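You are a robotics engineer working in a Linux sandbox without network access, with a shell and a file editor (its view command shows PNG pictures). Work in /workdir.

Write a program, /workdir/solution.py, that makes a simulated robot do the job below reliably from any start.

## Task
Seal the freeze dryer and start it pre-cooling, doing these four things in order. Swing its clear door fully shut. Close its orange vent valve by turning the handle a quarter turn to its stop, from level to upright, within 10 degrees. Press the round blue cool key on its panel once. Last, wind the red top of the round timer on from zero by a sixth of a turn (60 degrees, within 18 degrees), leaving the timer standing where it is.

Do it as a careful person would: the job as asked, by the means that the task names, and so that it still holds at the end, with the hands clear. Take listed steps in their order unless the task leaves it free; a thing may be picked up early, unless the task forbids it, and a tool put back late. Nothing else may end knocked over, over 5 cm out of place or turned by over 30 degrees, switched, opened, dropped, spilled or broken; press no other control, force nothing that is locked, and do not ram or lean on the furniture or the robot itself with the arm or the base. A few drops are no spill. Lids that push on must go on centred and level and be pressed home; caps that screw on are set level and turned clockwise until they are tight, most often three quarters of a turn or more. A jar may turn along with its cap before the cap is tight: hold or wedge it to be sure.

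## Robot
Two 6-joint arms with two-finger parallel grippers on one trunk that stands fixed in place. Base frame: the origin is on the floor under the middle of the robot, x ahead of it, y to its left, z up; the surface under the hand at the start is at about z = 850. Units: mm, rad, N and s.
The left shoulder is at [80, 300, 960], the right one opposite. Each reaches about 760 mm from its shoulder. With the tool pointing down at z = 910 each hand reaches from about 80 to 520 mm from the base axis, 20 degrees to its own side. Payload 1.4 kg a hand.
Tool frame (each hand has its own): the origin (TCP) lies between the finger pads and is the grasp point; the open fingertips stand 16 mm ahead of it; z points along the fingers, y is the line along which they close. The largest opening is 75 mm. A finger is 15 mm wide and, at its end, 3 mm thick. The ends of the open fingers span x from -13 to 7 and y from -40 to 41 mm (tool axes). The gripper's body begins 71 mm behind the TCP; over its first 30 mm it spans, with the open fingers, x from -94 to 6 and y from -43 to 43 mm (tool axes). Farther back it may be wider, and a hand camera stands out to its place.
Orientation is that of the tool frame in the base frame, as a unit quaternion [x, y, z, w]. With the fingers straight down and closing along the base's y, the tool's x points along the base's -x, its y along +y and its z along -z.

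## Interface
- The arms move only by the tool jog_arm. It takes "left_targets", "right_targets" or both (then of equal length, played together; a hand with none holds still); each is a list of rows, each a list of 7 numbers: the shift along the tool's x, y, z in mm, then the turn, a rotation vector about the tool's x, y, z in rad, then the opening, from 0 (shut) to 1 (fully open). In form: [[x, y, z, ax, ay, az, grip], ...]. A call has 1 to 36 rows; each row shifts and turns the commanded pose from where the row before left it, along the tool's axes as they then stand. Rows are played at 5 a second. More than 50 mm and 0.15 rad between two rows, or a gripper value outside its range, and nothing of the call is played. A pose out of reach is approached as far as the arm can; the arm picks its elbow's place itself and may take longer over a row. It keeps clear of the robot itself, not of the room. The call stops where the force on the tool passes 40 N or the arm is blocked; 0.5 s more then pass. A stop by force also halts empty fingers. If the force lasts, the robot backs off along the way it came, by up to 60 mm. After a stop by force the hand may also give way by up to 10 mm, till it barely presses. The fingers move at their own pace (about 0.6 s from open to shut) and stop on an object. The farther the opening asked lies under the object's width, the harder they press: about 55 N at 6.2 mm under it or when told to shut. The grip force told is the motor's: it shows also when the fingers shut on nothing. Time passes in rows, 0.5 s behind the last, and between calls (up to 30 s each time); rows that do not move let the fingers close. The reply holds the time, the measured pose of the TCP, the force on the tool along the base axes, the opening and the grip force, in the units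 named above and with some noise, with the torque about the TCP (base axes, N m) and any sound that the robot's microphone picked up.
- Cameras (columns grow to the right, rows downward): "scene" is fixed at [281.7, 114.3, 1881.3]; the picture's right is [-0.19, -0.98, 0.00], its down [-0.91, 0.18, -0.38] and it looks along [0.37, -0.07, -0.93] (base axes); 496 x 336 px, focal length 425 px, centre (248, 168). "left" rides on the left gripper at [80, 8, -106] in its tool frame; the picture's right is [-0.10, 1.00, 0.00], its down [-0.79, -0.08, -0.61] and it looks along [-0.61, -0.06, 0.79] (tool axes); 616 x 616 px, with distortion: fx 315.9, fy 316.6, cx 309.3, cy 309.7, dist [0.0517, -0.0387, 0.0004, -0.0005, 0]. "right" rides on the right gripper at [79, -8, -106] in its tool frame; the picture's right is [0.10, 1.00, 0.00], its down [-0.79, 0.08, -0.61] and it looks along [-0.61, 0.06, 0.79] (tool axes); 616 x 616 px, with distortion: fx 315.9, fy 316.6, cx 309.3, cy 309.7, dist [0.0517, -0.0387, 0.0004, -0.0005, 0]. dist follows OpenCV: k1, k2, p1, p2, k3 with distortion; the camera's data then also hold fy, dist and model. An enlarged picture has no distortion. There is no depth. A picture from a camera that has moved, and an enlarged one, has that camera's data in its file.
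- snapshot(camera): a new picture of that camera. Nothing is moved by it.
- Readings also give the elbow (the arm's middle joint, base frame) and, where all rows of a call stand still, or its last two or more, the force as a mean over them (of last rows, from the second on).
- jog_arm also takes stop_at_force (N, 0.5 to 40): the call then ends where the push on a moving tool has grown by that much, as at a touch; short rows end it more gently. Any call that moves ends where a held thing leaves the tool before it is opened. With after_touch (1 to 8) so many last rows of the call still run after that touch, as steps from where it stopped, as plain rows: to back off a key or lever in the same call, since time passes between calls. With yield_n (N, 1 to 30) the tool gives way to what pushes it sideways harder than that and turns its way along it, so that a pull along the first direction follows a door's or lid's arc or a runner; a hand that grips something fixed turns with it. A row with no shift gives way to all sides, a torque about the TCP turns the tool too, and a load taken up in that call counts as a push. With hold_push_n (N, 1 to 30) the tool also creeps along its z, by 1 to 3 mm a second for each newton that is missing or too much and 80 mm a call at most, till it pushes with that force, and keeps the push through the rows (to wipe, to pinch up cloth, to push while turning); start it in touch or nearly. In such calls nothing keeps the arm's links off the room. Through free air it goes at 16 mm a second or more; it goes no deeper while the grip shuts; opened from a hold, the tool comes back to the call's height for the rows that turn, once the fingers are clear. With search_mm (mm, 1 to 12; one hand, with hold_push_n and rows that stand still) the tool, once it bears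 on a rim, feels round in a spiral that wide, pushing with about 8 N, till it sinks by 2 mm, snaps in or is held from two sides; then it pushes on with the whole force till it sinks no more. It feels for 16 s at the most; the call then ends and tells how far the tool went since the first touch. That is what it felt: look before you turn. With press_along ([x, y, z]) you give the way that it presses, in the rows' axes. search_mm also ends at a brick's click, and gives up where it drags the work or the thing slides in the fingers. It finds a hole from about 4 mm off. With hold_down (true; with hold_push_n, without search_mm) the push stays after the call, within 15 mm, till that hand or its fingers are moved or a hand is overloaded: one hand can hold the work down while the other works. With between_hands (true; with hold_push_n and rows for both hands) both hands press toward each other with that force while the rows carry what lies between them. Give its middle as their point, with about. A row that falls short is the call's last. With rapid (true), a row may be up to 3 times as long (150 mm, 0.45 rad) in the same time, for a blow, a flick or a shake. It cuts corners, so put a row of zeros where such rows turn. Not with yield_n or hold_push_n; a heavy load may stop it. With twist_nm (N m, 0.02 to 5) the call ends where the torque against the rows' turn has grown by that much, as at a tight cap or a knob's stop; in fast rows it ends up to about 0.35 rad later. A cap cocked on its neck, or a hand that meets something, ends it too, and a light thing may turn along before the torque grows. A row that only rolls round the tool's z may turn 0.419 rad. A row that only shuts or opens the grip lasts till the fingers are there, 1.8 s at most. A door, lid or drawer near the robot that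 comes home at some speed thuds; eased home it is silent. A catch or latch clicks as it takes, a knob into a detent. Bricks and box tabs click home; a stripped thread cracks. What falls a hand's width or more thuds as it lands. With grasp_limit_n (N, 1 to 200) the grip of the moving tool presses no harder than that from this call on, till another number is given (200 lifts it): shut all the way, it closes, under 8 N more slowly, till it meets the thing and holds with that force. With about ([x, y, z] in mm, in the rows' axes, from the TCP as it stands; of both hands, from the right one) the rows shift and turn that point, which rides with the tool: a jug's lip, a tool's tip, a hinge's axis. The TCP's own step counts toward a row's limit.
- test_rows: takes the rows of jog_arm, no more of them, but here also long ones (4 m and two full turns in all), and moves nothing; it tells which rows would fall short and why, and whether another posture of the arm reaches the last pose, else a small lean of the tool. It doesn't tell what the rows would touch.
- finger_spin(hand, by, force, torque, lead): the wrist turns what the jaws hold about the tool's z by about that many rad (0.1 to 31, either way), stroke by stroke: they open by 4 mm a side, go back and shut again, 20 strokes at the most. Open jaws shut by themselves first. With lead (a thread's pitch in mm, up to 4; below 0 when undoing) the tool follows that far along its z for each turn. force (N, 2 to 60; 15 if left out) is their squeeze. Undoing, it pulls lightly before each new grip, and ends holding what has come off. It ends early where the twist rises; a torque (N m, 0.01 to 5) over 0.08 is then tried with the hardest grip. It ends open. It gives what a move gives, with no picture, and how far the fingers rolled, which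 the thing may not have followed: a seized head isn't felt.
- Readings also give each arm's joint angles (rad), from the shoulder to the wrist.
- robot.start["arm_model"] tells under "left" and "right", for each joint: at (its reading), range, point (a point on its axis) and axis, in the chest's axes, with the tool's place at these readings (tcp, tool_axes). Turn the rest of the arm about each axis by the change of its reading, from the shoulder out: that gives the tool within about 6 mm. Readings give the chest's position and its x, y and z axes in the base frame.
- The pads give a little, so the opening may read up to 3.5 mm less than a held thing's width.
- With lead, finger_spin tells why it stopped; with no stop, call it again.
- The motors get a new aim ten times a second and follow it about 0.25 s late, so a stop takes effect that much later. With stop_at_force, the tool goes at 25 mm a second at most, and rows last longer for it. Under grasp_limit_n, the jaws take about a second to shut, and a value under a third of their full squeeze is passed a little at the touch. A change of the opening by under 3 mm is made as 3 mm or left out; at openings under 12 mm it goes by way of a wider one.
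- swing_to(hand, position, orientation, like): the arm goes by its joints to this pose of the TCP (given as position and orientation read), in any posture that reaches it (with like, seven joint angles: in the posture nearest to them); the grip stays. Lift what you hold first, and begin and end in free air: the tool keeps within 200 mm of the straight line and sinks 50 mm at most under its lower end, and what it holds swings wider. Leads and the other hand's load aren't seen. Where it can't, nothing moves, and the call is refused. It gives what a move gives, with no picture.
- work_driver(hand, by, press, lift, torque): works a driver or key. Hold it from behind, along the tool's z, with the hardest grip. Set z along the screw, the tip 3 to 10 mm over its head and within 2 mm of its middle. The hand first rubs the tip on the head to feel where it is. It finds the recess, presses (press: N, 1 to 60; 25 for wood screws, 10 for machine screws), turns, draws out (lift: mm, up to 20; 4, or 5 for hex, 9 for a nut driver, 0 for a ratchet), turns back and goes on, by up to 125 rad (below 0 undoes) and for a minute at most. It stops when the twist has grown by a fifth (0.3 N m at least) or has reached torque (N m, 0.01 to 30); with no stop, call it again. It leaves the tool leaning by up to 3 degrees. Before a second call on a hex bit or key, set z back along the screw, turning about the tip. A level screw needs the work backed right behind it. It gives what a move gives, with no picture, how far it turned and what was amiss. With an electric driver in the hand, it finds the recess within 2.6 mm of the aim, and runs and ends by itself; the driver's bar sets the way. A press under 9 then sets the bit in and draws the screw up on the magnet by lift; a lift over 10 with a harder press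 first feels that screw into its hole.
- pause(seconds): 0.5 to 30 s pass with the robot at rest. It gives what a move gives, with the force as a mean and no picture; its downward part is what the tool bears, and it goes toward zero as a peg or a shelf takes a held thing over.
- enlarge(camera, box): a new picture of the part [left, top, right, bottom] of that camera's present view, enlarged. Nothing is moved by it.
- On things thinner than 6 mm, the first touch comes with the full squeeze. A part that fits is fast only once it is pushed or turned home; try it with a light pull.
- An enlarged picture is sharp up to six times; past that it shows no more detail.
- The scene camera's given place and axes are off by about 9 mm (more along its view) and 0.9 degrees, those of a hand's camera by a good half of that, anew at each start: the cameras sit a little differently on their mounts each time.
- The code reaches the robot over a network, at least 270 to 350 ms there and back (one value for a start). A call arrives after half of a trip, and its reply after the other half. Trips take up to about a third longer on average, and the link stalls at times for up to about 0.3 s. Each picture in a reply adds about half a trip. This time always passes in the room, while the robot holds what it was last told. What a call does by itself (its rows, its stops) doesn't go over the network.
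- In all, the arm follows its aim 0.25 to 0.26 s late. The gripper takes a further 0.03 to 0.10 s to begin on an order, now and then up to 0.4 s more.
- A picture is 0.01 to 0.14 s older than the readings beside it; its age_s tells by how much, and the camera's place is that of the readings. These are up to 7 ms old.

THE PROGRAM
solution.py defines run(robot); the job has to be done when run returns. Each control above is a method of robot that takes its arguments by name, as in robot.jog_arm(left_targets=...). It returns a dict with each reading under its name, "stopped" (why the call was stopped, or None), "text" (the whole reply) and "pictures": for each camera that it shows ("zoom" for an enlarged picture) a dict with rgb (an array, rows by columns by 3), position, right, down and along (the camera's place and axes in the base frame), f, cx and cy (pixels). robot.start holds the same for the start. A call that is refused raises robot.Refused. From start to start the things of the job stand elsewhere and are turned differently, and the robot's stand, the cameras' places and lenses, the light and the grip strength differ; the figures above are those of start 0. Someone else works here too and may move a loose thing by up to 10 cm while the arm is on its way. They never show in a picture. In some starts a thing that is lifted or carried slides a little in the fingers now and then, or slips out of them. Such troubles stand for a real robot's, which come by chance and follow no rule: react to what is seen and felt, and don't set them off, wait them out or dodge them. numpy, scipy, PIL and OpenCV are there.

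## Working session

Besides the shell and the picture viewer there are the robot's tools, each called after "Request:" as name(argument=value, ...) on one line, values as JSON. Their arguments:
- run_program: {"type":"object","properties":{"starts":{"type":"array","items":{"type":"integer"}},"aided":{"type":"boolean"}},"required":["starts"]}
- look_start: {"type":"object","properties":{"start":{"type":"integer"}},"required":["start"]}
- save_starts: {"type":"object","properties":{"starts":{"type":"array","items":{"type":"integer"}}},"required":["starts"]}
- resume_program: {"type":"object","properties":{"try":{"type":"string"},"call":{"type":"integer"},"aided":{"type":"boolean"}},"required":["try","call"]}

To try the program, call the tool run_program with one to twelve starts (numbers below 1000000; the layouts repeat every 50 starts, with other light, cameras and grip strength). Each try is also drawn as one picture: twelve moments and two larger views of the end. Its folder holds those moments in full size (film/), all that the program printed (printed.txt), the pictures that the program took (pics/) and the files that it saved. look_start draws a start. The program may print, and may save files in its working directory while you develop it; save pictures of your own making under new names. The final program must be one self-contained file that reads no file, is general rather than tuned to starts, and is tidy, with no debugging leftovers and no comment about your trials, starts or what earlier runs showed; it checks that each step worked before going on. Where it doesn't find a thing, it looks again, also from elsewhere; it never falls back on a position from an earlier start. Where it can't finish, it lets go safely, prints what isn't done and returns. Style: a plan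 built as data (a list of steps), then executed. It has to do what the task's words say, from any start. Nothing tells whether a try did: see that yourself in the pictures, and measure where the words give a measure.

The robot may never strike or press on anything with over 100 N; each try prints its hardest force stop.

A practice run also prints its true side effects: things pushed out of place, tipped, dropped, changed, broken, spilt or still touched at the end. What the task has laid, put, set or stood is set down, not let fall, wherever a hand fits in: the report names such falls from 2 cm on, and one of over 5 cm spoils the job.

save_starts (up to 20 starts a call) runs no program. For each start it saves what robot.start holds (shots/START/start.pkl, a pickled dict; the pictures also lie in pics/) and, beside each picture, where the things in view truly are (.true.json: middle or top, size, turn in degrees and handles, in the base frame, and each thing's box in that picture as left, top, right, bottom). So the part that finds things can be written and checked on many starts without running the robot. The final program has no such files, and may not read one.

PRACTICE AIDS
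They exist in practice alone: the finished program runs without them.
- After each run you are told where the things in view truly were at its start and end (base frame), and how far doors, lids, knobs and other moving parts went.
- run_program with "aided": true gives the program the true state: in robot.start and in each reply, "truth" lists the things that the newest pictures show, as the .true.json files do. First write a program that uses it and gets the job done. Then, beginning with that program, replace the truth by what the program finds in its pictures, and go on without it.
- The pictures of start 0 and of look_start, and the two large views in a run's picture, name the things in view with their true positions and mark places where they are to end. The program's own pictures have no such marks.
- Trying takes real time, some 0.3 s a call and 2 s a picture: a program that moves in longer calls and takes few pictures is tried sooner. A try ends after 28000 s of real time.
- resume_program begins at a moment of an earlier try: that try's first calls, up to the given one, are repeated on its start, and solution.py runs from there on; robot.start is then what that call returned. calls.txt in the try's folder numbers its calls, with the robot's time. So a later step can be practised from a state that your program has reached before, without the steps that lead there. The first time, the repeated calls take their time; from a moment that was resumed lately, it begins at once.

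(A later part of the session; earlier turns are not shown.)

```bash
cd /workdir; cat src/h_job.py
```

```text
# ---------------------------------------------------------------- the job

class Job:
    """The steps, their checks and what is known so far."""

    def __init__(self, robot):
        self.robot, self.room = robot, Room()
        self.arms = self.left, self.right = [Arm(robot, side, self.room) for side in ("left", "right")]
        self.left.partner, self.right.partner = self.right, self.left
        self.overhead_timer = None      # the timer's place as the scene camera last saw it, in the base frame
        self.door = self.valve = None
        self.door_latched = self.timer_measured = self.timer_nudged = False
        self.failed_holds = []
        self.pokes = 0
        self.wound_until = 0.0          # the time at which the timer will be back at zero

    @property
    def time(self):
        return max(arm.reply["time"] for arm in self.arms)

    @property
    def wound(self):
        return max(self.wound_until - self.time, 0) * RUN_DOWN

    @wound.setter
    def wound(self, angle):
        self.wound_until = self.time + angle / RUN_DOWN

    # looking

    @staticmethod
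    def lookout(arm, inward, height):
        """A pose close to the body, heading inward by an angle, with the camera facing ahead."""
        side = 1 if arm.side == "left" else -1
        return frame(attitude(-side * inward, 22), arm.shoulder * (1, 1, 0) + (350, -side * 70, height))

    def find_dryer(self, arm):
        if not arm.sightings and arm.pose[2, 3] < TABLE + 100:
            arm.glide(shifted(arm.pose, 70 * Z))
        for inward, height in ((32, 20), (15, 50), (50, 50), (0, 0), (32, 90)):
            arm.follow(arm.joints_for(self.lookout(arm, inward, height))[None])
            view = arm.look()
            if view:
                return view
        raise Unfinished("the dryer is nowhere to be seen")

    def parking(self, arm):
        return shifted(self.lookout(arm, 10, 20), (-30, 90 if arm.side == "left" else -90, 0))

    def park(self, arm):
        arm.set_gap(FULL_GAP)
        arm.travel(self.parking(arm))

    def read_panel(self, measure):
        """A measure of the dryer's face, taken by the right hand from one place after another until it succeeds."""
        self.right.set_gap(FULL_GAP)
        for position, yaw, pitch in (((-170, -110, -20), 15, 25), ((-200, -110, 25), 22, 20), ((-150, -140, -10), 30, 15)):
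            self.right.travel(frame(attitude(yaw, pitch), position))
            view = self.right.look()
            result = view and measure(view)
            if result is not None:
                return result
        raise Unfinished("the dryer's panel cannot be read")

    def glance_at_timer(self):
        """Keep track of the timer with the scene camera; True if it has been moved."""
        picture = Picture(self.robot.snapshot(camera="scene")["pictures"]["scene"])
        seen = spot_timer(View(picture, picture.read, np.zeros_like(picture.light)), TABLE_HEIGHT)
        if seen is None:
            return False
        pixel = picture.project(seen + CAP_SHOULDER * Z, picture.read)
        seen = picture.on_plane([pixel], picture.read, 2, TABLE_HEIGHT + CAP_SHOULDER)[0]
        if self.overhead_timer is None:
            self.overhead_timer = seen
        if self.room.timer is None:
            self.room.timer = place(inverse(self.right.dryer), seen) * (1, 1, 0) + TABLE * Z
        shift = (seen - self.overhead_timer) @ self.right.dryer[:3, :3]
        if np.linalg.norm(shift) < 12:
            return False
        self.overhead_timer, self.room.timer, self.timer_measured = seen, self.room.timer + shift, False
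        return True

    def see_timer(self, arm):
        """The view from where the arm stands, if it shows the timer, whose place is then noted."""
        view = arm.snapshot()
        timer = spot_timer(view, TABLE)
        if timer is None and self.room.timer is not None:
            timer = fit_timer(view, self.room.timer)
        self.timer_measured = timer is not None
        if timer is None:
            return None
        if self.room.timer is not None and np.linalg.norm(timer - self.room.timer) > 8:
            self.overhead_timer = None
        self.room.timer = timer
        return view

    def find_timer(self, arms):
        """Measure the timer's place with a hand's camera, searching the table if it is not where it was thought."""
        self.glance_at_timer()
        if self.timer_measured:
            return
        places = [] if self.room.timer is None else [self.room.timer]
        places += [np.array([x, y, TABLE]) for x, y in product((-120, -300), (-60, -260, 140))]
        for where in places:
            arm = min(arms, key=lambda arm: np.linalg.norm(where - arm.shoulder))
            pose = timer_lookout(arm, where)
            if pose is not None:
                self.use(arm)
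                arm.travel(pose)
                if self.see_timer(arm):
                    return
        raise Unfinished("the timer is nowhere to be seen")

    def use(self, arm):
        """Open this hand and bring the other one out of its way."""
        if arm.partner.miss(self.parking(arm.partner)) > 150:
            self.park(arm.partner)
        arm.set_gap(FULL_GAP)

    # the steps

    def survey(self):
        views = [self.find_dryer(arm) for arm in self.arms]
        self.door = max(door_angle(views, least=10), 42)
        self.room.door_angles = [self.door - 15, self.door, self.door + 8]
        self.glance_at_timer()

    def surveyed(self):
        return self.door is not None

    def shut_door(self):
        arm, begin = self.left, self.door + 14
        self.use(arm)
        arm.travel(backed(door_touch(begin), 40))
        arm.set_gap(0)
        self.room.door_angles = list(np.linspace(0, self.door, 5))
        try:
            self.door_latched = arm.follow(arm.joints_for(door_touch(np.linspace(begin, 8, 12))), 0.45, touching=True)
            for angle in np.arange(6.0, -4, -2):
                if self.door_latched and angle < 2 or arm.force[0] < -30:
                    break
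                self.door_latched |= arm.glide(door_touch(angle), 0.3, touching=True)
        finally:
            arm.back_off(80)

    def door_is_shut(self):
        views = []
        for arm, position, yaw in ((self.left, (-220, 110, 10), -25), (self.right, (-260, -140, 0), 35)):
            self.use(arm)
            arm.travel(frame(attitude(yaw, 22), position))
            views += filter(None, [arm.look()])
        if views:
            self.door = door_angle(views)
        self.room.door_angles = [self.door]
        return self.door <= 3

    def turn_valve(self):
        arm = self.right
        self.use(arm)
        if self.valve is None:
            self.valve = self.read_panel(valve_angle)
        self.glance_at_timer()
        if self.room.timer is None or np.linalg.norm(self.room.timer - VALVE) < 380:
            self.find_timer([arm])
        stroke = valve_stroke(arm, self.valve, self.failed_holds)
        if stroke is None:
            raise Unfinished("the valve is out of reach")
        clearance, hold, end = stroke
        if clearance < TIGHT and self.room.timer is not None and not self.timer_nudged:
            return self.nudge_timer(timer_nudge(arm, self.valve))
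        pose = hold.pose(self.valve)
        arm.set_gap(hold.gap)
        arm.travel(backed(pose, VALVE_STANDOFF))
        arm.look()
        if self.glance_at_timer():
            raise Unfinished("the timer was moved")
        try:
            arm.settle(backed(pose, 22), 2.5)
            if arm.settle(pose, 2.5) > 8:
                raise Unfinished("the fingers did not get round the valve")
            arm.set_gap(0, VALVE_SQUEEZE)
            if not hold.width - 4 < arm.gap < hold.width + 16:
                raise Unfinished("the fingers missed the valve")
            arm.follow(arm.joints_for(hold.pose(np.linspace(self.valve, end, 12)), FULL_STRETCH), 0.5, touching=True)
        except Unfinished:
            self.failed_holds.append(hold)
            raise
        finally:
            self.valve = None
            arm.set_gap(hold.gap)
            arm.back_off(VALVE_STANDOFF)

    def valve_is_closed(self):
        self.valve = self.read_panel(valve_angle)
        return self.valve >= 90 - VALVE_TOLERANCE

    def press_key(self):
        """One firm press: the key switches over anew each time that it is touched."""
        if self.pokes and self.is_cooling():
            return
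        arm, gap, pose = key_touch(self.arms)
        self.use(arm)
        arm.set_gap(gap)
        arm.travel(shifted(pose, -STANDOFF * X))
        try:
            known = len(arm.sightings)
            for distance in (35, 15, 12):
                arm.look()
                if distance < 35 and len(arm.sightings) == known:
                    raise Unfinished("the key does not show")
                miss = arm.settle(shifted(pose, -distance * X), distance / 5)
            if miss > 6:
                raise Unfinished("the finger did not get to the key")
            self.pokes += 1
            arm.poke(shifted(pose, (self.pokes - 1) * X), KEY)
        finally:
            arm.back_off(STANDOFF - 12)

    def is_cooling(self):
        self.use(self.right)
        return self.read_panel(display_width) > 0.6

    def reach_for_timer(self, angle):
        """Bring a hand in front of the timer, set for turning its top by an angle."""
        winding = winding_stroke(self.arms, self.room.timer, angle)
        if winding is None or winding.clearance < 0:
            self.timer_measured = False
            raise Unfinished("the timer is out of reach")
        self.use(winding.arm)
        winding.arm.travel(backed(timer_hold(self.room.timer, winding.heading, winding.pitch), STANDOFF))
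        return winding

    def nudge_timer(self, offset):
        _, arm, pitch, heading, _ = self.reach_for_timer(0)
        try:
            self.grasp_timer(arm, heading, pitch)
            self.timer_nudged = True
            arm.settle(shifted(arm.pose, offset), 4)
            self.room.timer, self.overhead_timer, self.timer_measured = self.room.timer + offset, None, False
        finally:
            arm.set_gap(FULL_GAP)
            arm.back_off(STANDOFF)

    def wind_timer(self):
        self.find_timer(self.arms)
        wound_by_then = max(self.wound - REACH_TIME * RUN_DOWN, 0)
        _, arm, pitch, heading, sweep = self.reach_for_timer(WIND_AIM + FOOT_SLIP - wound_by_then)
        try:
            view = self.grasp_timer(arm, heading, pitch)
            scale, mark = scale_marks(view, self.room.timer), index_mark(view, self.room.timer)
            turned = self.turn_top(arm, heading, pitch, sweep)
            self.wound += turned - FOOT_SLIP
        finally:
            arm.set_gap(FULL_GAP)
            arm.back_off(40)
        view = self.see_timer(arm)
        if view:
            seen = top_turn(scale, scale_marks(view, self.room.timer), turned)
            mark_now = index_mark(view, self.room.timer)
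            self.wound += 0 if seen is None else seen - turned
            self.wound += 0 if mark is None or mark_now is None else FOOT_SLIP - wrapped(mark - mark_now)
        arm.back_off(STANDOFF - 40)

    def turn_top(self, arm, heading, pitch, sweep):
        """Press the held timer down and turn its top; returns how far the hand got."""
        timer, held = self.room.timer, arm.pose
        drift = held[:3, 3] - timer_hold(timer, heading, pitch)[:3, 3]
        shares = np.pad(eased(abs(sweep) / 3.5), 4, "edge")
        q = arm.checked(arm.joints_for(shifted(timer_hold(timer, heading - sweep * shares, pitch), drift), FULL_STRETCH))
        press = min(WIND_PRESS, MOST_LEAD / np.linalg.norm(arm.compliance(q) @ Z, axis=1).max())
        presses = press * np.interp(np.arange(len(q)), (0, 4, len(q) - 5, len(q) - 1), (0.15, 1, 1, 0.15))
        try:
            arm.bear(q, -np.outer(presses, Z))
        except Unfinished as trouble:
            print(f"turning the timer's top: {trouble}")
        return np.degrees(angle_about(Z, arm.pose[:3, 1], held[:3, 1]))

    def grasp_timer(self, arm, heading, pitch):
        """Close in on the timer by sight and take it by its top; returns the last view before the fingers reach it."""
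        for distance, allowance in ((STANDOFF, 40), (40, 12)):
            expected = self.room.timer
            arm.glide(backed(timer_hold(expected, heading, pitch), distance), 0.5)
            view = self.see_timer(arm)
            if view is None or np.linalg.norm(self.room.timer - expected) > allowance:
                raise Unfinished("the timer was moved")
        if arm.settle(timer_hold(self.room.timer, heading, pitch), 1.5) > 5:
            raise Unfinished("the fingers did not get round the timer")
        arm.set_gap(0, TIMER_SQUEEZE)
        if abs(arm.gap - 2 * TIMER_RADIUS) > 4:
            raise Unfinished("the fingers missed the timer")
        return view

    def timer_is_wound(self):
        return abs(self.wound - WIND_AIM) <= WIND_TOLERANCE

    def stand_clear(self):
        for arm in self.arms:
            try:
                if arm.sightings:
                    self.park(arm)
            except (Unfinished, self.robot.Refused) as trouble:
                print(f"The {arm.side} arm stays where it is: {trouble}")


Step = namedtuple("Step", "name act check tries")

PLAN = [
    Step("find the dryer", Job.survey, Job.surveyed, 2),
    Step("shut the door", Job.shut_door, Job.door_is_shut, 3),
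    Step("close the vent valve", Job.turn_valve, Job.valve_is_closed, 8),
    Step("press the cool key", Job.press_key, Job.is_cooling, 3),
    Step("wind the timer", Job.wind_timer, Job.timer_is_wound, 8),
]


def attempt(job, name, action):
    """The result of an action, or None if it had to be given up."""
    try:
        return action(job)
    except (Unfinished, job.robot.Refused) as trouble:
        print(f"{name}: {trouble}")
        return None


def carry_out(job, step):
    """Work at a step until its check holds; False if it never does."""
    for _ in range(step.tries):
        attempt(job, step.name, step.act)
        if attempt(job, step.name, step.check):
            return True
    return False


def run(robot):
    job = Job(robot)
    for index, step in enumerate(PLAN):
        if not carry_out(job, step):
            print("Not done:", ", ".join(step.name for step in PLAN[index:]))
            break
    else:
        print(f"All done; the timer is wound by {job.wound:.0f} degrees.")
    job.stand_clear()
```

```bash
cd /workdir; cat src/f_arm.py
```

```text
# ---------------------------------------------------------------- an arm

LAGS = np.array([[4, 17, 6.5, 9, 6, 6.5],                       # rad by which friction holds a joint off its aim
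                 [-4, -11, -7, -6.5, -5, -6]]) / 1000           # when it moves backward, and forward
LAG_TRAVEL = np.array([12, 3, 6, 12, 12, 15]) / 1000            # rad of travel over which that lag builds up
STIFFNESS = np.array([80, 80, 80, 20, 10, 10.0])                # N m / rad
ROW_RAD = np.array([0.05, 0.045, 0.06, 0.08, 0.08, 0.11])       # a joint's greatest step in a row
ROW_MM = 26.0
MOST_ROWS = 36
MOST_LEAD = 78.0        # how far the tool's aim may lie beyond it before the arm counts as blocked
LEAST_BEND = 0.42       # rad: a straighter elbow swings and sticks
FULL_STRETCH = 0.36     # rad: the straightest elbow that the arm allows
ELBOW = np.eye(6)[2]
RECOIL = np.array([0.09, 0.2, 0.28, 0.32])                      # rad by which the elbow bends back, row by row
OFFSET_SPREAD = np.array([0.6, 0.8, 1.0, 4, 2.5, 3])            # how far a joint may be off its reading


class Arm:
    """One arm, moved by true poses of its tool in the dryer's frame."""

    def __init__(self, robot, side, room):
        self.robot, self.side, self.room = robot, side, room
        self.kinematics = Kinematics(robot.start, side)
        self.partner = None         # the other arm
        self.reply = robot.start
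        self.aim = self.read_pose()
        self.adrift = False         # whether a stop or a full stretch has left the commanded pose unsure
        self.grip = min(1.0, self.gap / FULL_GAP)
        self.lags = LAGS.copy()
        picture = Picture(robot.start["pictures"][side])
        self.read_mount = inverse(self.kinematics.tool) @ picture.read
        self.found_mount = true_mount(picture, self.read_mount)
        self.offsets = np.zeros(6)
        self.dryer = frame(position=(TABLE_HEIGHT - TABLE) * Z)     # its pose in the base frame, once seen
        self.sightings = []

    # readings

    @property
    def gap(self):
        return self.reply[self.side + "_finger_gap"]

    @property
    def force(self):
        """The force on the tool, along the dryer's axes."""
        return np.array(self.reply[self.side + "_ft_force"]) @ self.dryer[:3, :3]

    @property
    def heard_click(self):
        return any("heard" in line and "click" in line for line in self.reply["text"].splitlines())

    def read_pose(self):
        rotation = Rotation.from_quat(self.reply[self.side + "_orientation"]).as_matrix()
        return frame(rotation, self.reply[self.side + "_position"])

    def motor_joints(self, read_pose):
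        q = self.kinematics.solve(read_pose)
        return q if np.isfinite(q).all() else np.array(self.reply[self.side + "_joint angles"])[Kinematics.JOINTS]

    @property
    def joints(self):
        return self.motor_joints(self.read_pose())

    @property
    def pose(self):
        return self.pose_at(self.joints)

    def miss(self, pose):
        return np.linalg.norm(self.pose[:3, 3] - pose[:3, 3])

    # calibration

    @property
    def mount(self):
        return self.read_mount if self.found_mount is None else self.found_mount

    @property
    def shoulder(self):
        return place(inverse(self.dryer), self.kinematics.points[0])

    def heading(self, point):
        """The direction from the shoulder to a point."""
        return np.degrees(angle_about(Z, X, point - self.shoulder))

    def true_joints(self, q):
        return self.kinematics.true_joints(q, self.offsets)

    def pose_at(self, q):
        return inverse(self.dryer) @ self.kinematics.forward(self.true_joints(q))

    def gearing(self, q):
        """The true joints at these motor angles, and how they follow the elbow's motor."""
        true, further = self.true_joints(np.stack([q, q + 0.001 * ELBOW]))
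        return true, (further - true) / 0.001

    def bend(self, q):
        """The elbow's bend as far as it is of use: the true elbow may be straighter than its motor, or cease to follow."""
        true, gearing = self.gearing(q)
        return np.min([q[..., 2], true[..., 2] + 0.04, LEAST_BEND + 0.8 * q[..., 2] * (gearing[..., 2] - 0.3)], 0)

    def joints_for(self, pose, least_bend=LEAST_BEND):
        """Motor angles for a true pose or a stack of them; NaN where the arm cannot stand well."""
        result = self.kinematics.solve(self.dryer @ pose)
        reached = np.isfinite(result).all(-1)
        wanted = result[reached]
        q = wanted - self.offsets + np.maximum(0.7 - wanted[:, 2:3], 0) * ELBOW
        for _ in range(8):
            true, gearing = self.gearing(q)
            miss = wanted - true
            if not (np.abs(miss) > 1e-4).any():
                break
            q = q + miss + (ELBOW - gearing) * miss[:, 2:3] / np.maximum(gearing[:, 2:3], 0.2)
        within = (q > self.kinematics.low + 0.04) & (q < self.kinematics.high - 0.04) & (np.abs(miss) < 0.002)
        result[...] = np.nan
        result[reached] = np.where((within.all(1) & (self.bend(q) > least_bend))[:, None], q, np.nan)
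        return result

    def checked(self, q):
        if not np.isfinite(q).all():
            raise Unfinished(f"a pose is out of the {self.side} arm's reach")
        return np.array(q)

    def snapshot(self):
        """A view taken at rest, placed by the calibration as it stands."""
        self.reply = self.robot.pause(seconds=1.0)
        picture = Picture(self.robot.snapshot(camera=self.side)["pictures"][self.side])
        if self.found_mount is None and self.gap > FULL_GAP - 1:
            self.found_mount = true_mount(picture, self.read_mount)
        camera = self.pose_at(self.motor_joints(picture.read @ inverse(self.read_mount))) @ self.mount
        return View(picture, camera, hand_mask(picture, self.mount, self.gap))

    def look(self):
        """A view placed by the dryer's face, on which the arm is calibrated too; None if the face does not show."""
        picture, camera, hidden = self.snapshot()
        face = face_outline(door_open=min(self.room.door_angles, default=90) > 20)
        sighting = sight_dryer(picture, hidden, face, camera)
        if sighting is None:
            return None
        self.sightings.append((self.motor_joints(picture.read @ inverse(self.read_mount)), sighting))
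        self.calibrate()
        return View(picture, sighting.camera, hidden)

    def calibrate(self):
        """Fit the joints' offsets and the dryer's place to all sightings, trusting the newest most."""
        joints = np.array([q for q, _ in self.sightings])
        cameras = np.array([sighting.camera for _, sighting in self.sightings])
        weights = np.array([sighting.weight for _, sighting in self.sightings])
        weights[:-1] *= 0.6

        def dryer(x):
            return frame(turn(Z, x[9]), x[6:9])

        def misfit(x):
            tools = self.kinematics.forward(self.kinematics.true_joints(joints, np.radians(x[:6])))
            misses = pose_gap(inverse(dryer(x)) @ tools @ self.mount, cameras)
            return np.r_[np.einsum("nij,nj->ni", weights, misses).ravel(),
                         x[:6] / OFFSET_SPREAD, (x[8] + TABLE - TABLE_HEIGHT) / 3]

        seen = self.dryer @ self.pose_at(joints[-1]) @ self.mount @ inverse(cameras[-1])
        begin = np.r_[np.degrees(self.offsets), seen[:3, 3], np.degrees(np.arctan2(seen[1, 0], seen[0, 0]))]
        x = least_squares(misfit, least_squares(misfit, begin).x, loss="soft_l1", f_scale=2).x
        self.offsets, self.dryer = np.radians(x[:6]), dryer(x)

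    # clearance

    def clearance(self, q, gap, ignore=()):
        """Least distance from hand and forearm to the room, for each set of motor angles; -inf for NaN."""
        usable = np.isfinite(q).all(-1)
        result = np.full(usable.shape, -np.inf)
        links = [inverse(self.dryer) @ link for link in self.kinematics.links(self.true_joints(q[usable]))]
        elbow, pitch, yaw = self.kinematics.points[2:5]
        parts = [(links[5] @ self.kinematics.tool, hand_balls(gap)),
                 (links[3], np.array([[*(yaw + 20 * unit(yaw - self.kinematics.wrist)), 44], [*pitch, 40]])),
                 (links[2], np.c_[np.linspace(elbow, pitch, 6), np.full(6, 50)])]
        least = [(self.room.distance(np.einsum("nij,kj->nki", pose[:, :3, :3], balls[:, :3]) + pose[:, None, :3, 3],
                                     ignore) - balls[:, 3]).min(-1) for pose, balls in parts]
        result[usable] = np.min(least, 0)
        return result

    # motion

    def play(self, poses, **options):
        """Send motor poses as the rows of one call."""
        poses = np.concatenate([[self.aim], poses])
        rows = [[*map(float, step[:3, 3]), *map(float, log_rot(step[:3, :3])), float(self.grip)]
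                for step in inverse(poses[:-1]) @ poses[1:]]
        self.reply = self.robot.jog_arm(**{self.side + "_targets": rows}, **options)
        self.aim = poses[-1]
        self.adrift |= not (self.kinematics.solve(poses)[:, 2] > LEAST_BEND).all()
        if self.reply["stopped"] or "out of reach" in self.reply["text"]:
            self.aim, self.adrift = self.read_pose(), True
        if self.reply["stopped"]:
            self.partner.adrift = True
            raise Unfinished(f"the {self.side} arm was stopped: {self.reply['stopped']}")

    def anchor(self):
        """In free air: command the arm to where it stands, if its commanded pose is unsure."""
        if self.adrift:
            pose = self.read_pose()
            self.reply = self.robot.swing_to(hand=self.side, position=pose[:3, 3].tolist(),
                                             orientation=Rotation.from_matrix(pose[:3, :3]).as_quat().tolist(),
                                             like=list(self.reply[self.side + "_joint angles"]))
            self.aim, self.adrift = pose, False

    def play_led(self, path, strain=0.0):
        """Go through motor angles, one set a row, by aims that keep ahead of the joints' friction; returns the last aim."""
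        here, aims = self.joints, []
        lag = np.clip(here - self.motor_joints(self.aim), -0.04, 0.04)
        for q in path:
            full = self.lags[(q > here).astype(int), np.arange(6)]
            lag = full + (lag - full) * np.exp(-np.abs(q - here) / LAG_TRAVEL)
            aims.append(q - lag)
            here = q
        self.play(self.kinematics.forward(np.array(aims) + strain))
        return aims[-1]

    def follow(self, path, pace=1.0, touching=False):
        """Go through motor angles with soft starts and ends; True if a click was heard."""
        path = np.vstack([self.joints, self.checked(path)])
        places = self.kinematics.forward(path)[:, :3, 3]
        rows = np.maximum((np.abs(np.diff(path, axis=0)) / ROW_RAD).max(1),
                          np.linalg.norm(np.diff(places, axis=0), axis=1) / ROW_MM) / pace
        clock = np.r_[0, np.cumsum(rows + 1e-6)]
        cuts = np.linspace(0, clock[-1], int(np.ceil(clock[-1] / (MOST_ROWS - 9))) + 1)
        clicked = False
        for begin, end in zip(cuts, cuts[1:]):
            times = begin + (end - begin) * eased(end - begin)
            q = np.transpose([np.interp(times, clock, column) for column in path.T])
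            aim = self.play_led(q)
            clicked |= self.heard_click
        if not touching and not self.adrift:
            way = (path[-1] > path[-2]).astype(int), np.arange(6)
            built_up = np.abs(q[-1] - aim - self.lags[way]) < 0.001
            self.lags[way] += 0.5 * built_up * np.clip(self.joints - q[-1], -0.006, 0.006)
        return clicked

    def glide(self, pose, pace=1.0, touching=False):
        """Go straight to a pose."""
        way = self.joints_for(between(self.pose, pose, 8, 0.06), FULL_STRETCH)
        return self.follow(np.vstack([way[:-1][np.isfinite(way[:-1]).all(1)], way[-1]]), pace, touching)

    def settle(self, pose, tolerance):
        """Go slowly to a nearby pose and creep on until within the tolerance; returns the distance left."""
        self.glide(pose, 0.4)
        for _ in range(4):
            if not tolerance < self.miss(pose) < 12:
                break
            self.glide(pose, 0.4, touching=True)
        return self.miss(pose)

    def bear(self, q, forces):
        """Go through motor angles, one set a row, while the soft joints press on what is held with these forces."""
        q = self.checked(q)
        levers = self.kinematics.jacobian(self.true_joints(q))[:, :3]
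        self.play_led(q, np.einsum("nij,ni->nj", levers, forces @ self.dryer[:3, :3].T) / STIFFNESS)

    def compliance(self, q, point=(0, 0, 0)):
        """How a point of the tool gives way to a force, in mm / N."""
        true, gearing = self.gearing(q)
        levers = self.kinematics.jacobian(true, point)[..., :3, :]
        return 1000 * levers @ (np.eye(6) + (gearing - ELBOW)[..., None] * ELBOW) / STIFFNESS @ transposed(levers)

    def stiffness(self, pose, point):
        """By how many N / mm the tool's push along x grows, in this pose, on a point that holds it fast."""
        compliance = self.compliance(self.joints_for(pose, 0), (inverse(pose) @ np.r_[point, 1])[..., :3])
        return inverse(compliance)[..., 0, 0]

    def poke(self, pose, point):
        """Press a key that the tool touches in this pose: briskly in, as far as to its click, and briskly out again."""
        stiffness = self.checked(self.stiffness(pose, point))
        firm, depths = KEY_STROKE + KEY_FORCE / stiffness, np.arange(-12, 20, 0.1)
        inward = self.joints_for(shifted(pose, np.outer(depths, X)), FULL_STRETCH)
        inward = self.checked(inward[:max(1, np.isfinite(inward).all(1).sum())])
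        strokes = [[-11, -9.5, *np.arange(firm, -8, -4.5)[::-1], firm]]
        strokes += [[firm + more * (1.5 + 5 / stiffness)] * 2 for more in (1, 2, 3)]
        try:
            for stroke in strokes:
                self.play_led(inward[np.searchsorted(depths[:len(inward) - 1], stroke)])
                if self.heard_click or self.force[0] < -30:
                    break
        finally:
            outward = self.joints_for(shifted(self.pose, np.outer(np.arange(2, 80, 0.1), -X)), 0)
            self.play_led(outward[np.searchsorted(outward[:-1, 2], outward[0, 2] + RECOIL)])

    def set_gap(self, gap, squeeze=200):
        self.grip = float(np.clip(gap / FULL_GAP, 0, 1))
        if abs(gap - self.gap) > 1:
            self.play([self.aim], grasp_limit_n=squeeze)

    def back_off(self, distance):
        """Draw the tool back along its axis, or as nearly so as the arm reaches."""
        for drift in (0, 0.3, 0.6, 1):
            goal = shifted(backed(self.pose, distance), drift * distance * ring(-1, 0, self.heading(self.pose[:3, 3])))
            if np.isfinite(self.joints_for(goal)).all():
                break
        self.glide(goal, 0.5)
        self.anchor()

    def travel(self, pose, margin=20.0):
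        """Go to a pose through free air, by a higher way if the direct one passes too near something."""
        self.anchor()
        start, goal = self.joints, self.checked(self.joints_for(pose))

        def detours(q):
            poses = [shifted(self.pose_at(q), (-back, 0, up))
                     for back, up in ((20, 50), (70, 30), (0, 100), (70, 100), (150, 80), (60, 170))]
            return [[]] + [[via] for via in self.joints_for(np.array(poses)) if np.isfinite(via).all()]

        ends = self.clearance(np.array([start, goal]), self.gap)
        best = None
        for first, last in sorted(product(detours(start), detours(goal)), key=lambda pair: sum(map(len, pair))):
            stops = [start, *first, *last, goal]
            way = np.vstack([np.linspace(a, b, int(np.abs(b - a).max() / 0.03) + 2) for a, b in zip(stops, stops[1:])])
            places = self.pose_at(way)[:, :3, 3]
            wanted = np.minimum(margin, np.min([end + 0.2 * np.linalg.norm(places - at, axis=1) - 2
                                                for end, at in zip(ends, places[[0, -1]])], 0))
            spare = (self.clearance(way, self.gap) - wanted).min()
            if best is None or spare > best[0]:
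                best = spare, way
            if spare >= 0:
                break
        if best[0] < -margin / 2:
            raise Unfinished(f"there is no free way for the {self.side} arm")
        self.follow(best[1][1:])
```

```bash
cd /workdir; cat src/g_planning.py src/e_room.py src/c_hand_shape.py
```

```text
# ---------------------------------------------------------------- choosing how to do each step

def door_touch(angle):
    """The pose in which the shut fingertips touch the outside of the door."""
    return door_frame(angle) @ backed(frame(attitude(np.divide(angle, 2), 0), (-DOOR_HALF[0], -150, 20)), TIP_AHEAD)


class ValveHold(namedtuple("ValveHold", "yaw pitch roll along")):
    """A hold on the valve's bar, in its middle or some way along its rising half.

    The roll on the level bar is 0 or -180 for a hold on its ends, and 90 or -90 for one on its faces.
    """

    @property
    def width(self):
        return 2 * BAR_HALF[1 if self.roll % 180 == 0 else 2]

    @property
    def gap(self):
        return self.width + 17

    def askew(self, angle):
        """The angle between the fingers' pads and the sides of the bar that they hold."""
        return np.degrees(np.abs(np.arcsin(turn(X, self.roll + np.asarray(angle)) @ Y @ attitude(self.yaw, self.pitch) @ Z)))

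    def pose(self, angle):
        """The tool's pose with the bar at an angle: the fingers square to it, both tips well over its front edge."""
        upright = attitude(self.yaw, self.pitch)
        sideways = turn(X, self.roll + np.asarray(angle)) @ Z @ upright
        roll = np.degrees(np.arctan2(sideways[..., 1], sideways[..., 0]))
        rotation = upright @ turn(Z, wrapped(roll - self.roll - angle, 180) + self.roll + angle)
        past_axis = (4 + self.width / 2 * np.abs(rotation[..., 0, 1])) / upright[0, 2]
        point = VALVE + turn(X, angle) @ (-6, self.along, 0)
        return backed(frame(rotation, point), TIP_AHEAD - past_axis) @ frame(position=2 * X)


Stroke = namedtuple("Stroke", "clearance hold end")


def valve_stroke(arm, angle, failed=()):
    """The first of the strokes that bring the bar upright at the least risk; None if the valve is out of reach."""
    marks = np.linspace(angle, 90 + VALVE_OVERTURN, max(2, round((90 - angle) / 15) + 1))
    grips = (-180, 0), (-90, 0), (-90, 13), (0, 0), (90, 0)
    holds = [ValveHold(yaw, pitch, *grip) for yaw, pitch, grip in product(range(-20, 47, 6), range(4, 33, 2), grips)]
    ways = arm.joints_for(np.array([backed(hold.pose(marks), np.array([[0], [20], [VALVE_STANDOFF]])) for hold in holds]))
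    rooms, risks = [], []
    for hold, q, slack in zip(holds, ways, np.nan_to_num(arm.bend(ways[:, 0]) - LEAST_BEND)):
        rooms.append(arm.clearance(q, hold.gap, ("valve", "cabinet")).min(0))
        off_cabinet = arm.clearance(q[0], hold.gap, ("valve", "timer"))
        risks.append(1 + 30 * np.exp(-rooms[-1] / 4.5) + 5 * np.exp(-off_cabinet / 3) + 3 * np.exp(-slack / 0.12)
                     + (np.hypot(hold.yaw, hold.pitch) / 40) ** 2 + (hold.askew(marks) / 22) ** 4 + hold.along / 20
                     + 5 * sum(np.linalg.norm(np.subtract(hold, other)) < 10 for other in failed))
    rooms, risks = np.array(rooms), np.array(risks)
    if arm.room.timer is not None:
        rooms = np.minimum(rooms, timer_distance(bar_corners(marks), arm.room.timer).min(1) + TIGHT)
    plans = {len(marks) - 1: (0, Stroke(np.inf, None, None))}       # the risk and the best way on from each mark
    for first in reversed(range(len(marks) - 1)):
        options = []
        for last in range(first + 1, len(marks)):
            best = np.argmin(risks[:, first:last + 1].max(1))
            clearance = min(rooms[best, first:last + 1].min(), plans[last][1].clearance)
            options.append((risks[best, first:last + 1].max() + plans[last][0], Stroke(clearance, holds[best], marks[last])))
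        plans[first] = min(options, key=lambda option: option[0])
    risk, stroke = plans[0]
    return stroke if np.isfinite(risk) else None


def timer_nudge(arm, angle):
    """A small shift of the timer that leaves room to turn the valve, and to wind the timer afterwards."""
    timer, options = arm.room.timer, []
    for offset in ring(NUDGE, 0, range(90, 271, 45)):
        arm.room.timer = timer + offset
        plans = valve_stroke(arm, angle), winding_stroke([arm], arm.room.timer, WIND_AIM)
        valve, winding = (plan.clearance if plan else 0 for plan in plans)
        options.append((min(valve, 12) + min(winding, 25) / 5, tuple(offset)))
    arm.room.timer = timer
    return np.array(max(options)[1])


KeyTouch = namedtuple("KeyTouch", "arm gap pose")


def key_touch(arms):
    """The squarest way to touch the cool key with reach to spare: by the shut tips or, for more reach, by one open tip."""
    yaw, pitch, roll, aside = np.array(list(product(range(-45, 46, 3), range(-27, 0, 3), (0, -90, 90), (4, 8)))).T
    rotations, depths, options = attitude(yaw, pitch, roll), np.r_[-4:9:0.5, 9:20:2], []
    for arm, gap in product(arms, (0, FULL_GAP)):
        corners = np.vstack(finger_section(TIP_AHEAD, gap)) @ transposed(rotations)
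        foremost = corners[np.arange(len(corners)), np.argmax(corners[..., 0], 1)]
        poses = frame(rotations, KEY + np.outer(aside, unit(arm.shoulder * (0, 1, 1))) - foremost)
        q = arm.joints_for(shifted(poses, depths[:, None, None] * X), FULL_STRETCH)
        reach = np.where(np.isfinite(q).all(-1), depths[:, None], -np.inf).max(0)
        stiffness = arm.stiffness(poses, KEY)
        merits = (3 * np.minimum(reach, 9) + 1.3 * reach - 8 * np.abs(np.log(stiffness / 3.5)) - np.hypot(yaw, pitch + 9) / 5
                  - aside - 4 * (gap > 0) - 2 * (roll != 0) + 3 * (arm.side == "right"))
        options += [(merit, KeyTouch(arm, gap, pose)) for merit, pose in zip(merits, poses) if np.isfinite(merit)]
    for _, touch in sorted(options, key=lambda option: -option[0]):
        q = touch.arm.joints_for(shifted(touch.pose, np.outer((4, 20, 40, STANDOFF), -X)), FULL_STRETCH)
        if touch.arm.clearance(q, touch.gap, ("cabinet",)).min() > 15:
            return touch
    raise Unfinished("the cool key is out of reach")


def timer_hold(timer, heading, pitch):
    """The pose in which the fingers hold the timer's top by its widest part, well above the foot."""
    corner = timer + ring(9 - pitch / 6, TIMER_SEAM + 6.5, heading)
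    return frame(attitude(heading, pitch), corner) @ frame(position=(-FINGER_EDGE, 0, -TIP_AHEAD))


Winding = namedtuple("Winding", "clearance arm pitch heading sweep")


def winding_stroke(arms, timer, angle):
    """The best first stroke for turning the timer's top clockwise by an angle; None if it is out of reach."""
    options = []
    pitches, counts = (80, 70, 60, 52, 45, 39, 34, 30, 27, 24), range(1, max(2, 1 + int(abs(angle) / 15)))
    for arm, pitch, aside, strokes in product(arms, pitches, range(-30, 31, 10), counts):
        headings = arm.heading(timer) + aside + np.linspace(0.5, -0.5, 3) * angle / strokes
        q = arm.joints_for(backed(timer_hold(timer, headings, pitch), np.array([[0], [30], [STANDOFF]])))
        if np.isfinite(q).all():
            clearance = arm.clearance(q, FULL_GAP, ("timer",)).min()
            merit = (min(clearance, 15) + min(clearance, 40) / 3 + 30 * min(arm.bend(q).min(), 0.8) + pitch / 10
                     - abs(aside) / 10 - 4 * strokes)
            options.append((merit, len(options), Winding(clearance, arm, pitch, headings[0], angle / strokes)))
    return max(options)[2] if options else None


def timer_lookout(arm, timer):
    """A pose well above the timer from which the hand's camera sees it, or None."""
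    for back, pitch in product((130, 190), (60, 50, 40, 30)):
        pose = backed(frame(attitude(arm.heading(timer), pitch), timer + (TIMER_HEIGHT + 20) * Z), back)
        if arm.clearance(arm.joints_for(pose[None], LEAST_BEND + 0.2), FULL_GAP)[0] > 30:
            return pose
    return None


# ---------------------------------------------------------------- what the arms must keep clear of


def hand_balls(gap):
    """Centres and radii of balls that outline the hand."""
    balls = []
    for z in (16, 8, 0, -10, -21, -32, -48, -64):
        for corners in finger_section(z, gap):
            balls += [[*point, 0] for point in np.linspace(corners[:2], corners[2:], 4).reshape(-1, 3)]
    balls += [[x, y, -80, 10] for x in np.linspace(-85, -3, 4) for y in np.linspace(-38, 38, 4)]
    balls += [[-42, 0, z, 31] for z in (-110, -135, -160, -185)]
    balls += [[x, 0, -114, 10] for x in (0, 17, 34, 51, 68)]
    balls += [[85, y, -114, 16] for y in (-8, 8)]
    return np.array(balls, float)


def box_distance(points, low, high):
    excess = np.maximum(np.subtract(low, points), np.subtract(points, high))
    return np.linalg.norm(np.maximum(excess, 0), axis=-1) + np.minimum(excess.max(-1), 0)


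def rod_distance(across, along, radius, low, high):
    """Distance to a cylinder, from the offsets across its axis and the place along it."""
    return box_distance(np.stack([np.linalg.norm(across, axis=-1), along], -1), (-radius, low), (radius, high))


def timer_distance(points, timer):
    """Distance to the timer: a cylinder with its upper edge bevelled."""
    across, height = np.linalg.norm(points[..., :2] - timer[:2], axis=-1), points[..., 2] - TABLE
    bevel = 0.5 * (across - TIMER_CROWN) + 0.87 * (height - TIMER_HEIGHT)
    return np.maximum(box_distance(np.stack([across, height], -1), (-TIMER_RADIUS, 0), (TIMER_RADIUS, TIMER_HEIGHT)), bevel)


class Room:
    """The things around the arms, in the dryer's frame."""

    def __init__(self):
        self.door_angles = []       # where the door may be
        self.timer = None           # its place, once seen

    def distance(self, points, ignore=()):
        """Distance from each point to the nearest thing that is not ignored."""
        gaps = [points[..., 2] - TABLE,
                box_distance(points, (-16, -3, -166), (0, 28, -119)),           # power switch
                box_distance(points, (-8, -73, -11), (0, -51, 11)),             # vacuum key
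                box_distance(points, (60, -600, TABLE), (500, -118, 60))]       # things beside the cabinet
        if "cabinet" not in ignore:
            gaps.append(box_distance(points, (-2, -118, TABLE), (500, 335, 128)))
        if "valve" not in ignore:
            gaps.append(rod_distance(points[..., 1:] - VALVE[1:], points[..., 0], 23, VALVE[0] - BAR_HALF[0], 0))
        for angle in self.door_angles:
            local = place(inverse(door_frame(angle)), points)
            gaps.append(box_distance(local, HANDLE - (8, 8, 62), HANDLE + (42, 8, 62)))
            if "door" not in ignore:
                gaps.append(box_distance(local, (-8, -DOOR_WIDTH - 2, -122), (8, 8, 122)))
        if self.timer is not None and "timer" not in ignore:
            gaps.append(timer_distance(points, self.timer))
        return np.min(gaps, 0)


# ---------------------------------------------------------------- the hand's shape (tool frame)

FULL_GAP = 75.0
TIP_AHEAD = 16.0
TIP_CORNERS = np.array([[5.3, -38.7, 14.5], [5.3, 39.7, 14.5]])     # of the open fingers, as the camera sees them
FINGER_SECTIONS = np.array([[16, -7, 3], [-10, -31, 9], [-32, -51, 18], [-48, -82, 24], [-64, -95, 24]])
FINGER_EDGE = 6.5       # sections above: z, least x, thickness; this is the greatest x of all of them


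def finger_section(z, gap):
    """The corners of both fingers' sections at one z."""
    back, thick = (np.interp(-z, -FINGER_SECTIONS[:, 0], FINGER_SECTIONS[:, k]) for k in (1, 2))
    corners = box_corners((back, gap / 2), (FINGER_EDGE, gap / 2 + thick))
    return [np.c_[corners * (1, side), np.full(4, z)] for side in (-1, 1)]


def hand_mask(picture, mount, gap):
    """Pixels that the hand covers in its own camera's picture."""
    parts = [box_corners((-95, -48, -85), (7, 48, -65)), box_corners((-70, -30, -130), (-12, 30, -85))]
    for near, far in zip(FINGER_SECTIONS[:, 0], FINGER_SECTIONS[1:, 0]):
        parts += [np.vstack(pair) for pair in zip(finger_section(near, gap), finger_section(far, gap))]
    mask = np.zeros(picture.light.shape, np.uint8)
    for part in parts:
        pixels = np.clip(picture.project(part, mount), -9000, 9000).astype(np.int32)
        cv2.fillConvexPoly(mask, cv2.convexHull(pixels), 1)
    return cv2.dilate(mask, np.ones((11, 11), np.uint8)).astype(np.float32)


def find_fingertip(picture, mount, side):
    """Pixel of an open finger's foremost corner, or None."""
    corner = TIP_CORNERS[(side + 1) // 2]
    pixel = picture.project(corner, mount)
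    outline = picture.project(corner + [[-12, -1.5 * side, 0], [0, -1.5 * side, 0], [0, 1.5 * side, 0],
                                        [0, 7 * side, -22]], mount) - pixel
    inside = outline[[0, 3]].mean(0)
    points, normals = [], []
    for a, b in zip(outline, outline[1:]):
        normal = unit((b - a)[::-1] * (1, -1))
        points += list(np.linspace(a, b, 8))
        normals += [normal * np.sign(normal @ (a - inside))] * 8
    tries = pixel + np.array(list(product(range(-40, 41), repeat=2)))[:, None] + points
    rise = np.nan_to_num(sample(picture.light, tries + 1.5 * np.array(normals))
                         - sample(picture.light, tries - 1.5 * np.array(normals)))
    score = (np.sign(rise) * np.sqrt(np.abs(rise))).mean(1)
    if score.max() < 0.25:
        return None
    pixel = tries[np.argmax(score), 0] - points[0]
    grid = pixel + np.stack(np.meshgrid(np.arange(-8, 8, 0.25), np.arange(-10, 8, 0.25)), -1)
    patch = sample(picture.light, grid)
    dark = blobs(patch < (np.percentile(patch[-16:], 15) + np.median(patch[:24])) / 2, 100)
    if not dark:
        return None
    top = dark[0][dark[0][:, 1] <= dark[0][:, 1].min() + 6]
    return grid[0, 0] + 0.25 * np.array([top[:, 0].mean(), top[:, 1].min()])


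def true_mount(picture, mount):
    """The camera's pose on the tool, corrected by where it sees the open fingertips; or None."""
    pixels = [find_fingertip(picture, mount, side) for side in (-1, 1)]
    if any(pixel is None for pixel in pixels):
        return None

    def moved(x):
        return mount @ frame(exp_rot(x[3:]), x[:3])

    def misfit(x):
        return np.r_[(picture.project(TIP_CORNERS, moved(x)) - pixels).ravel() / 0.5, x[:3] / (3, 3, 6), x[3:] / 0.01]

    fit = least_squares(misfit, np.zeros(6), x_scale=(1, 1, 1, 0.01, 0.01, 0.01))
    return moved(fit.x) if fit.cost < 18 else None
```

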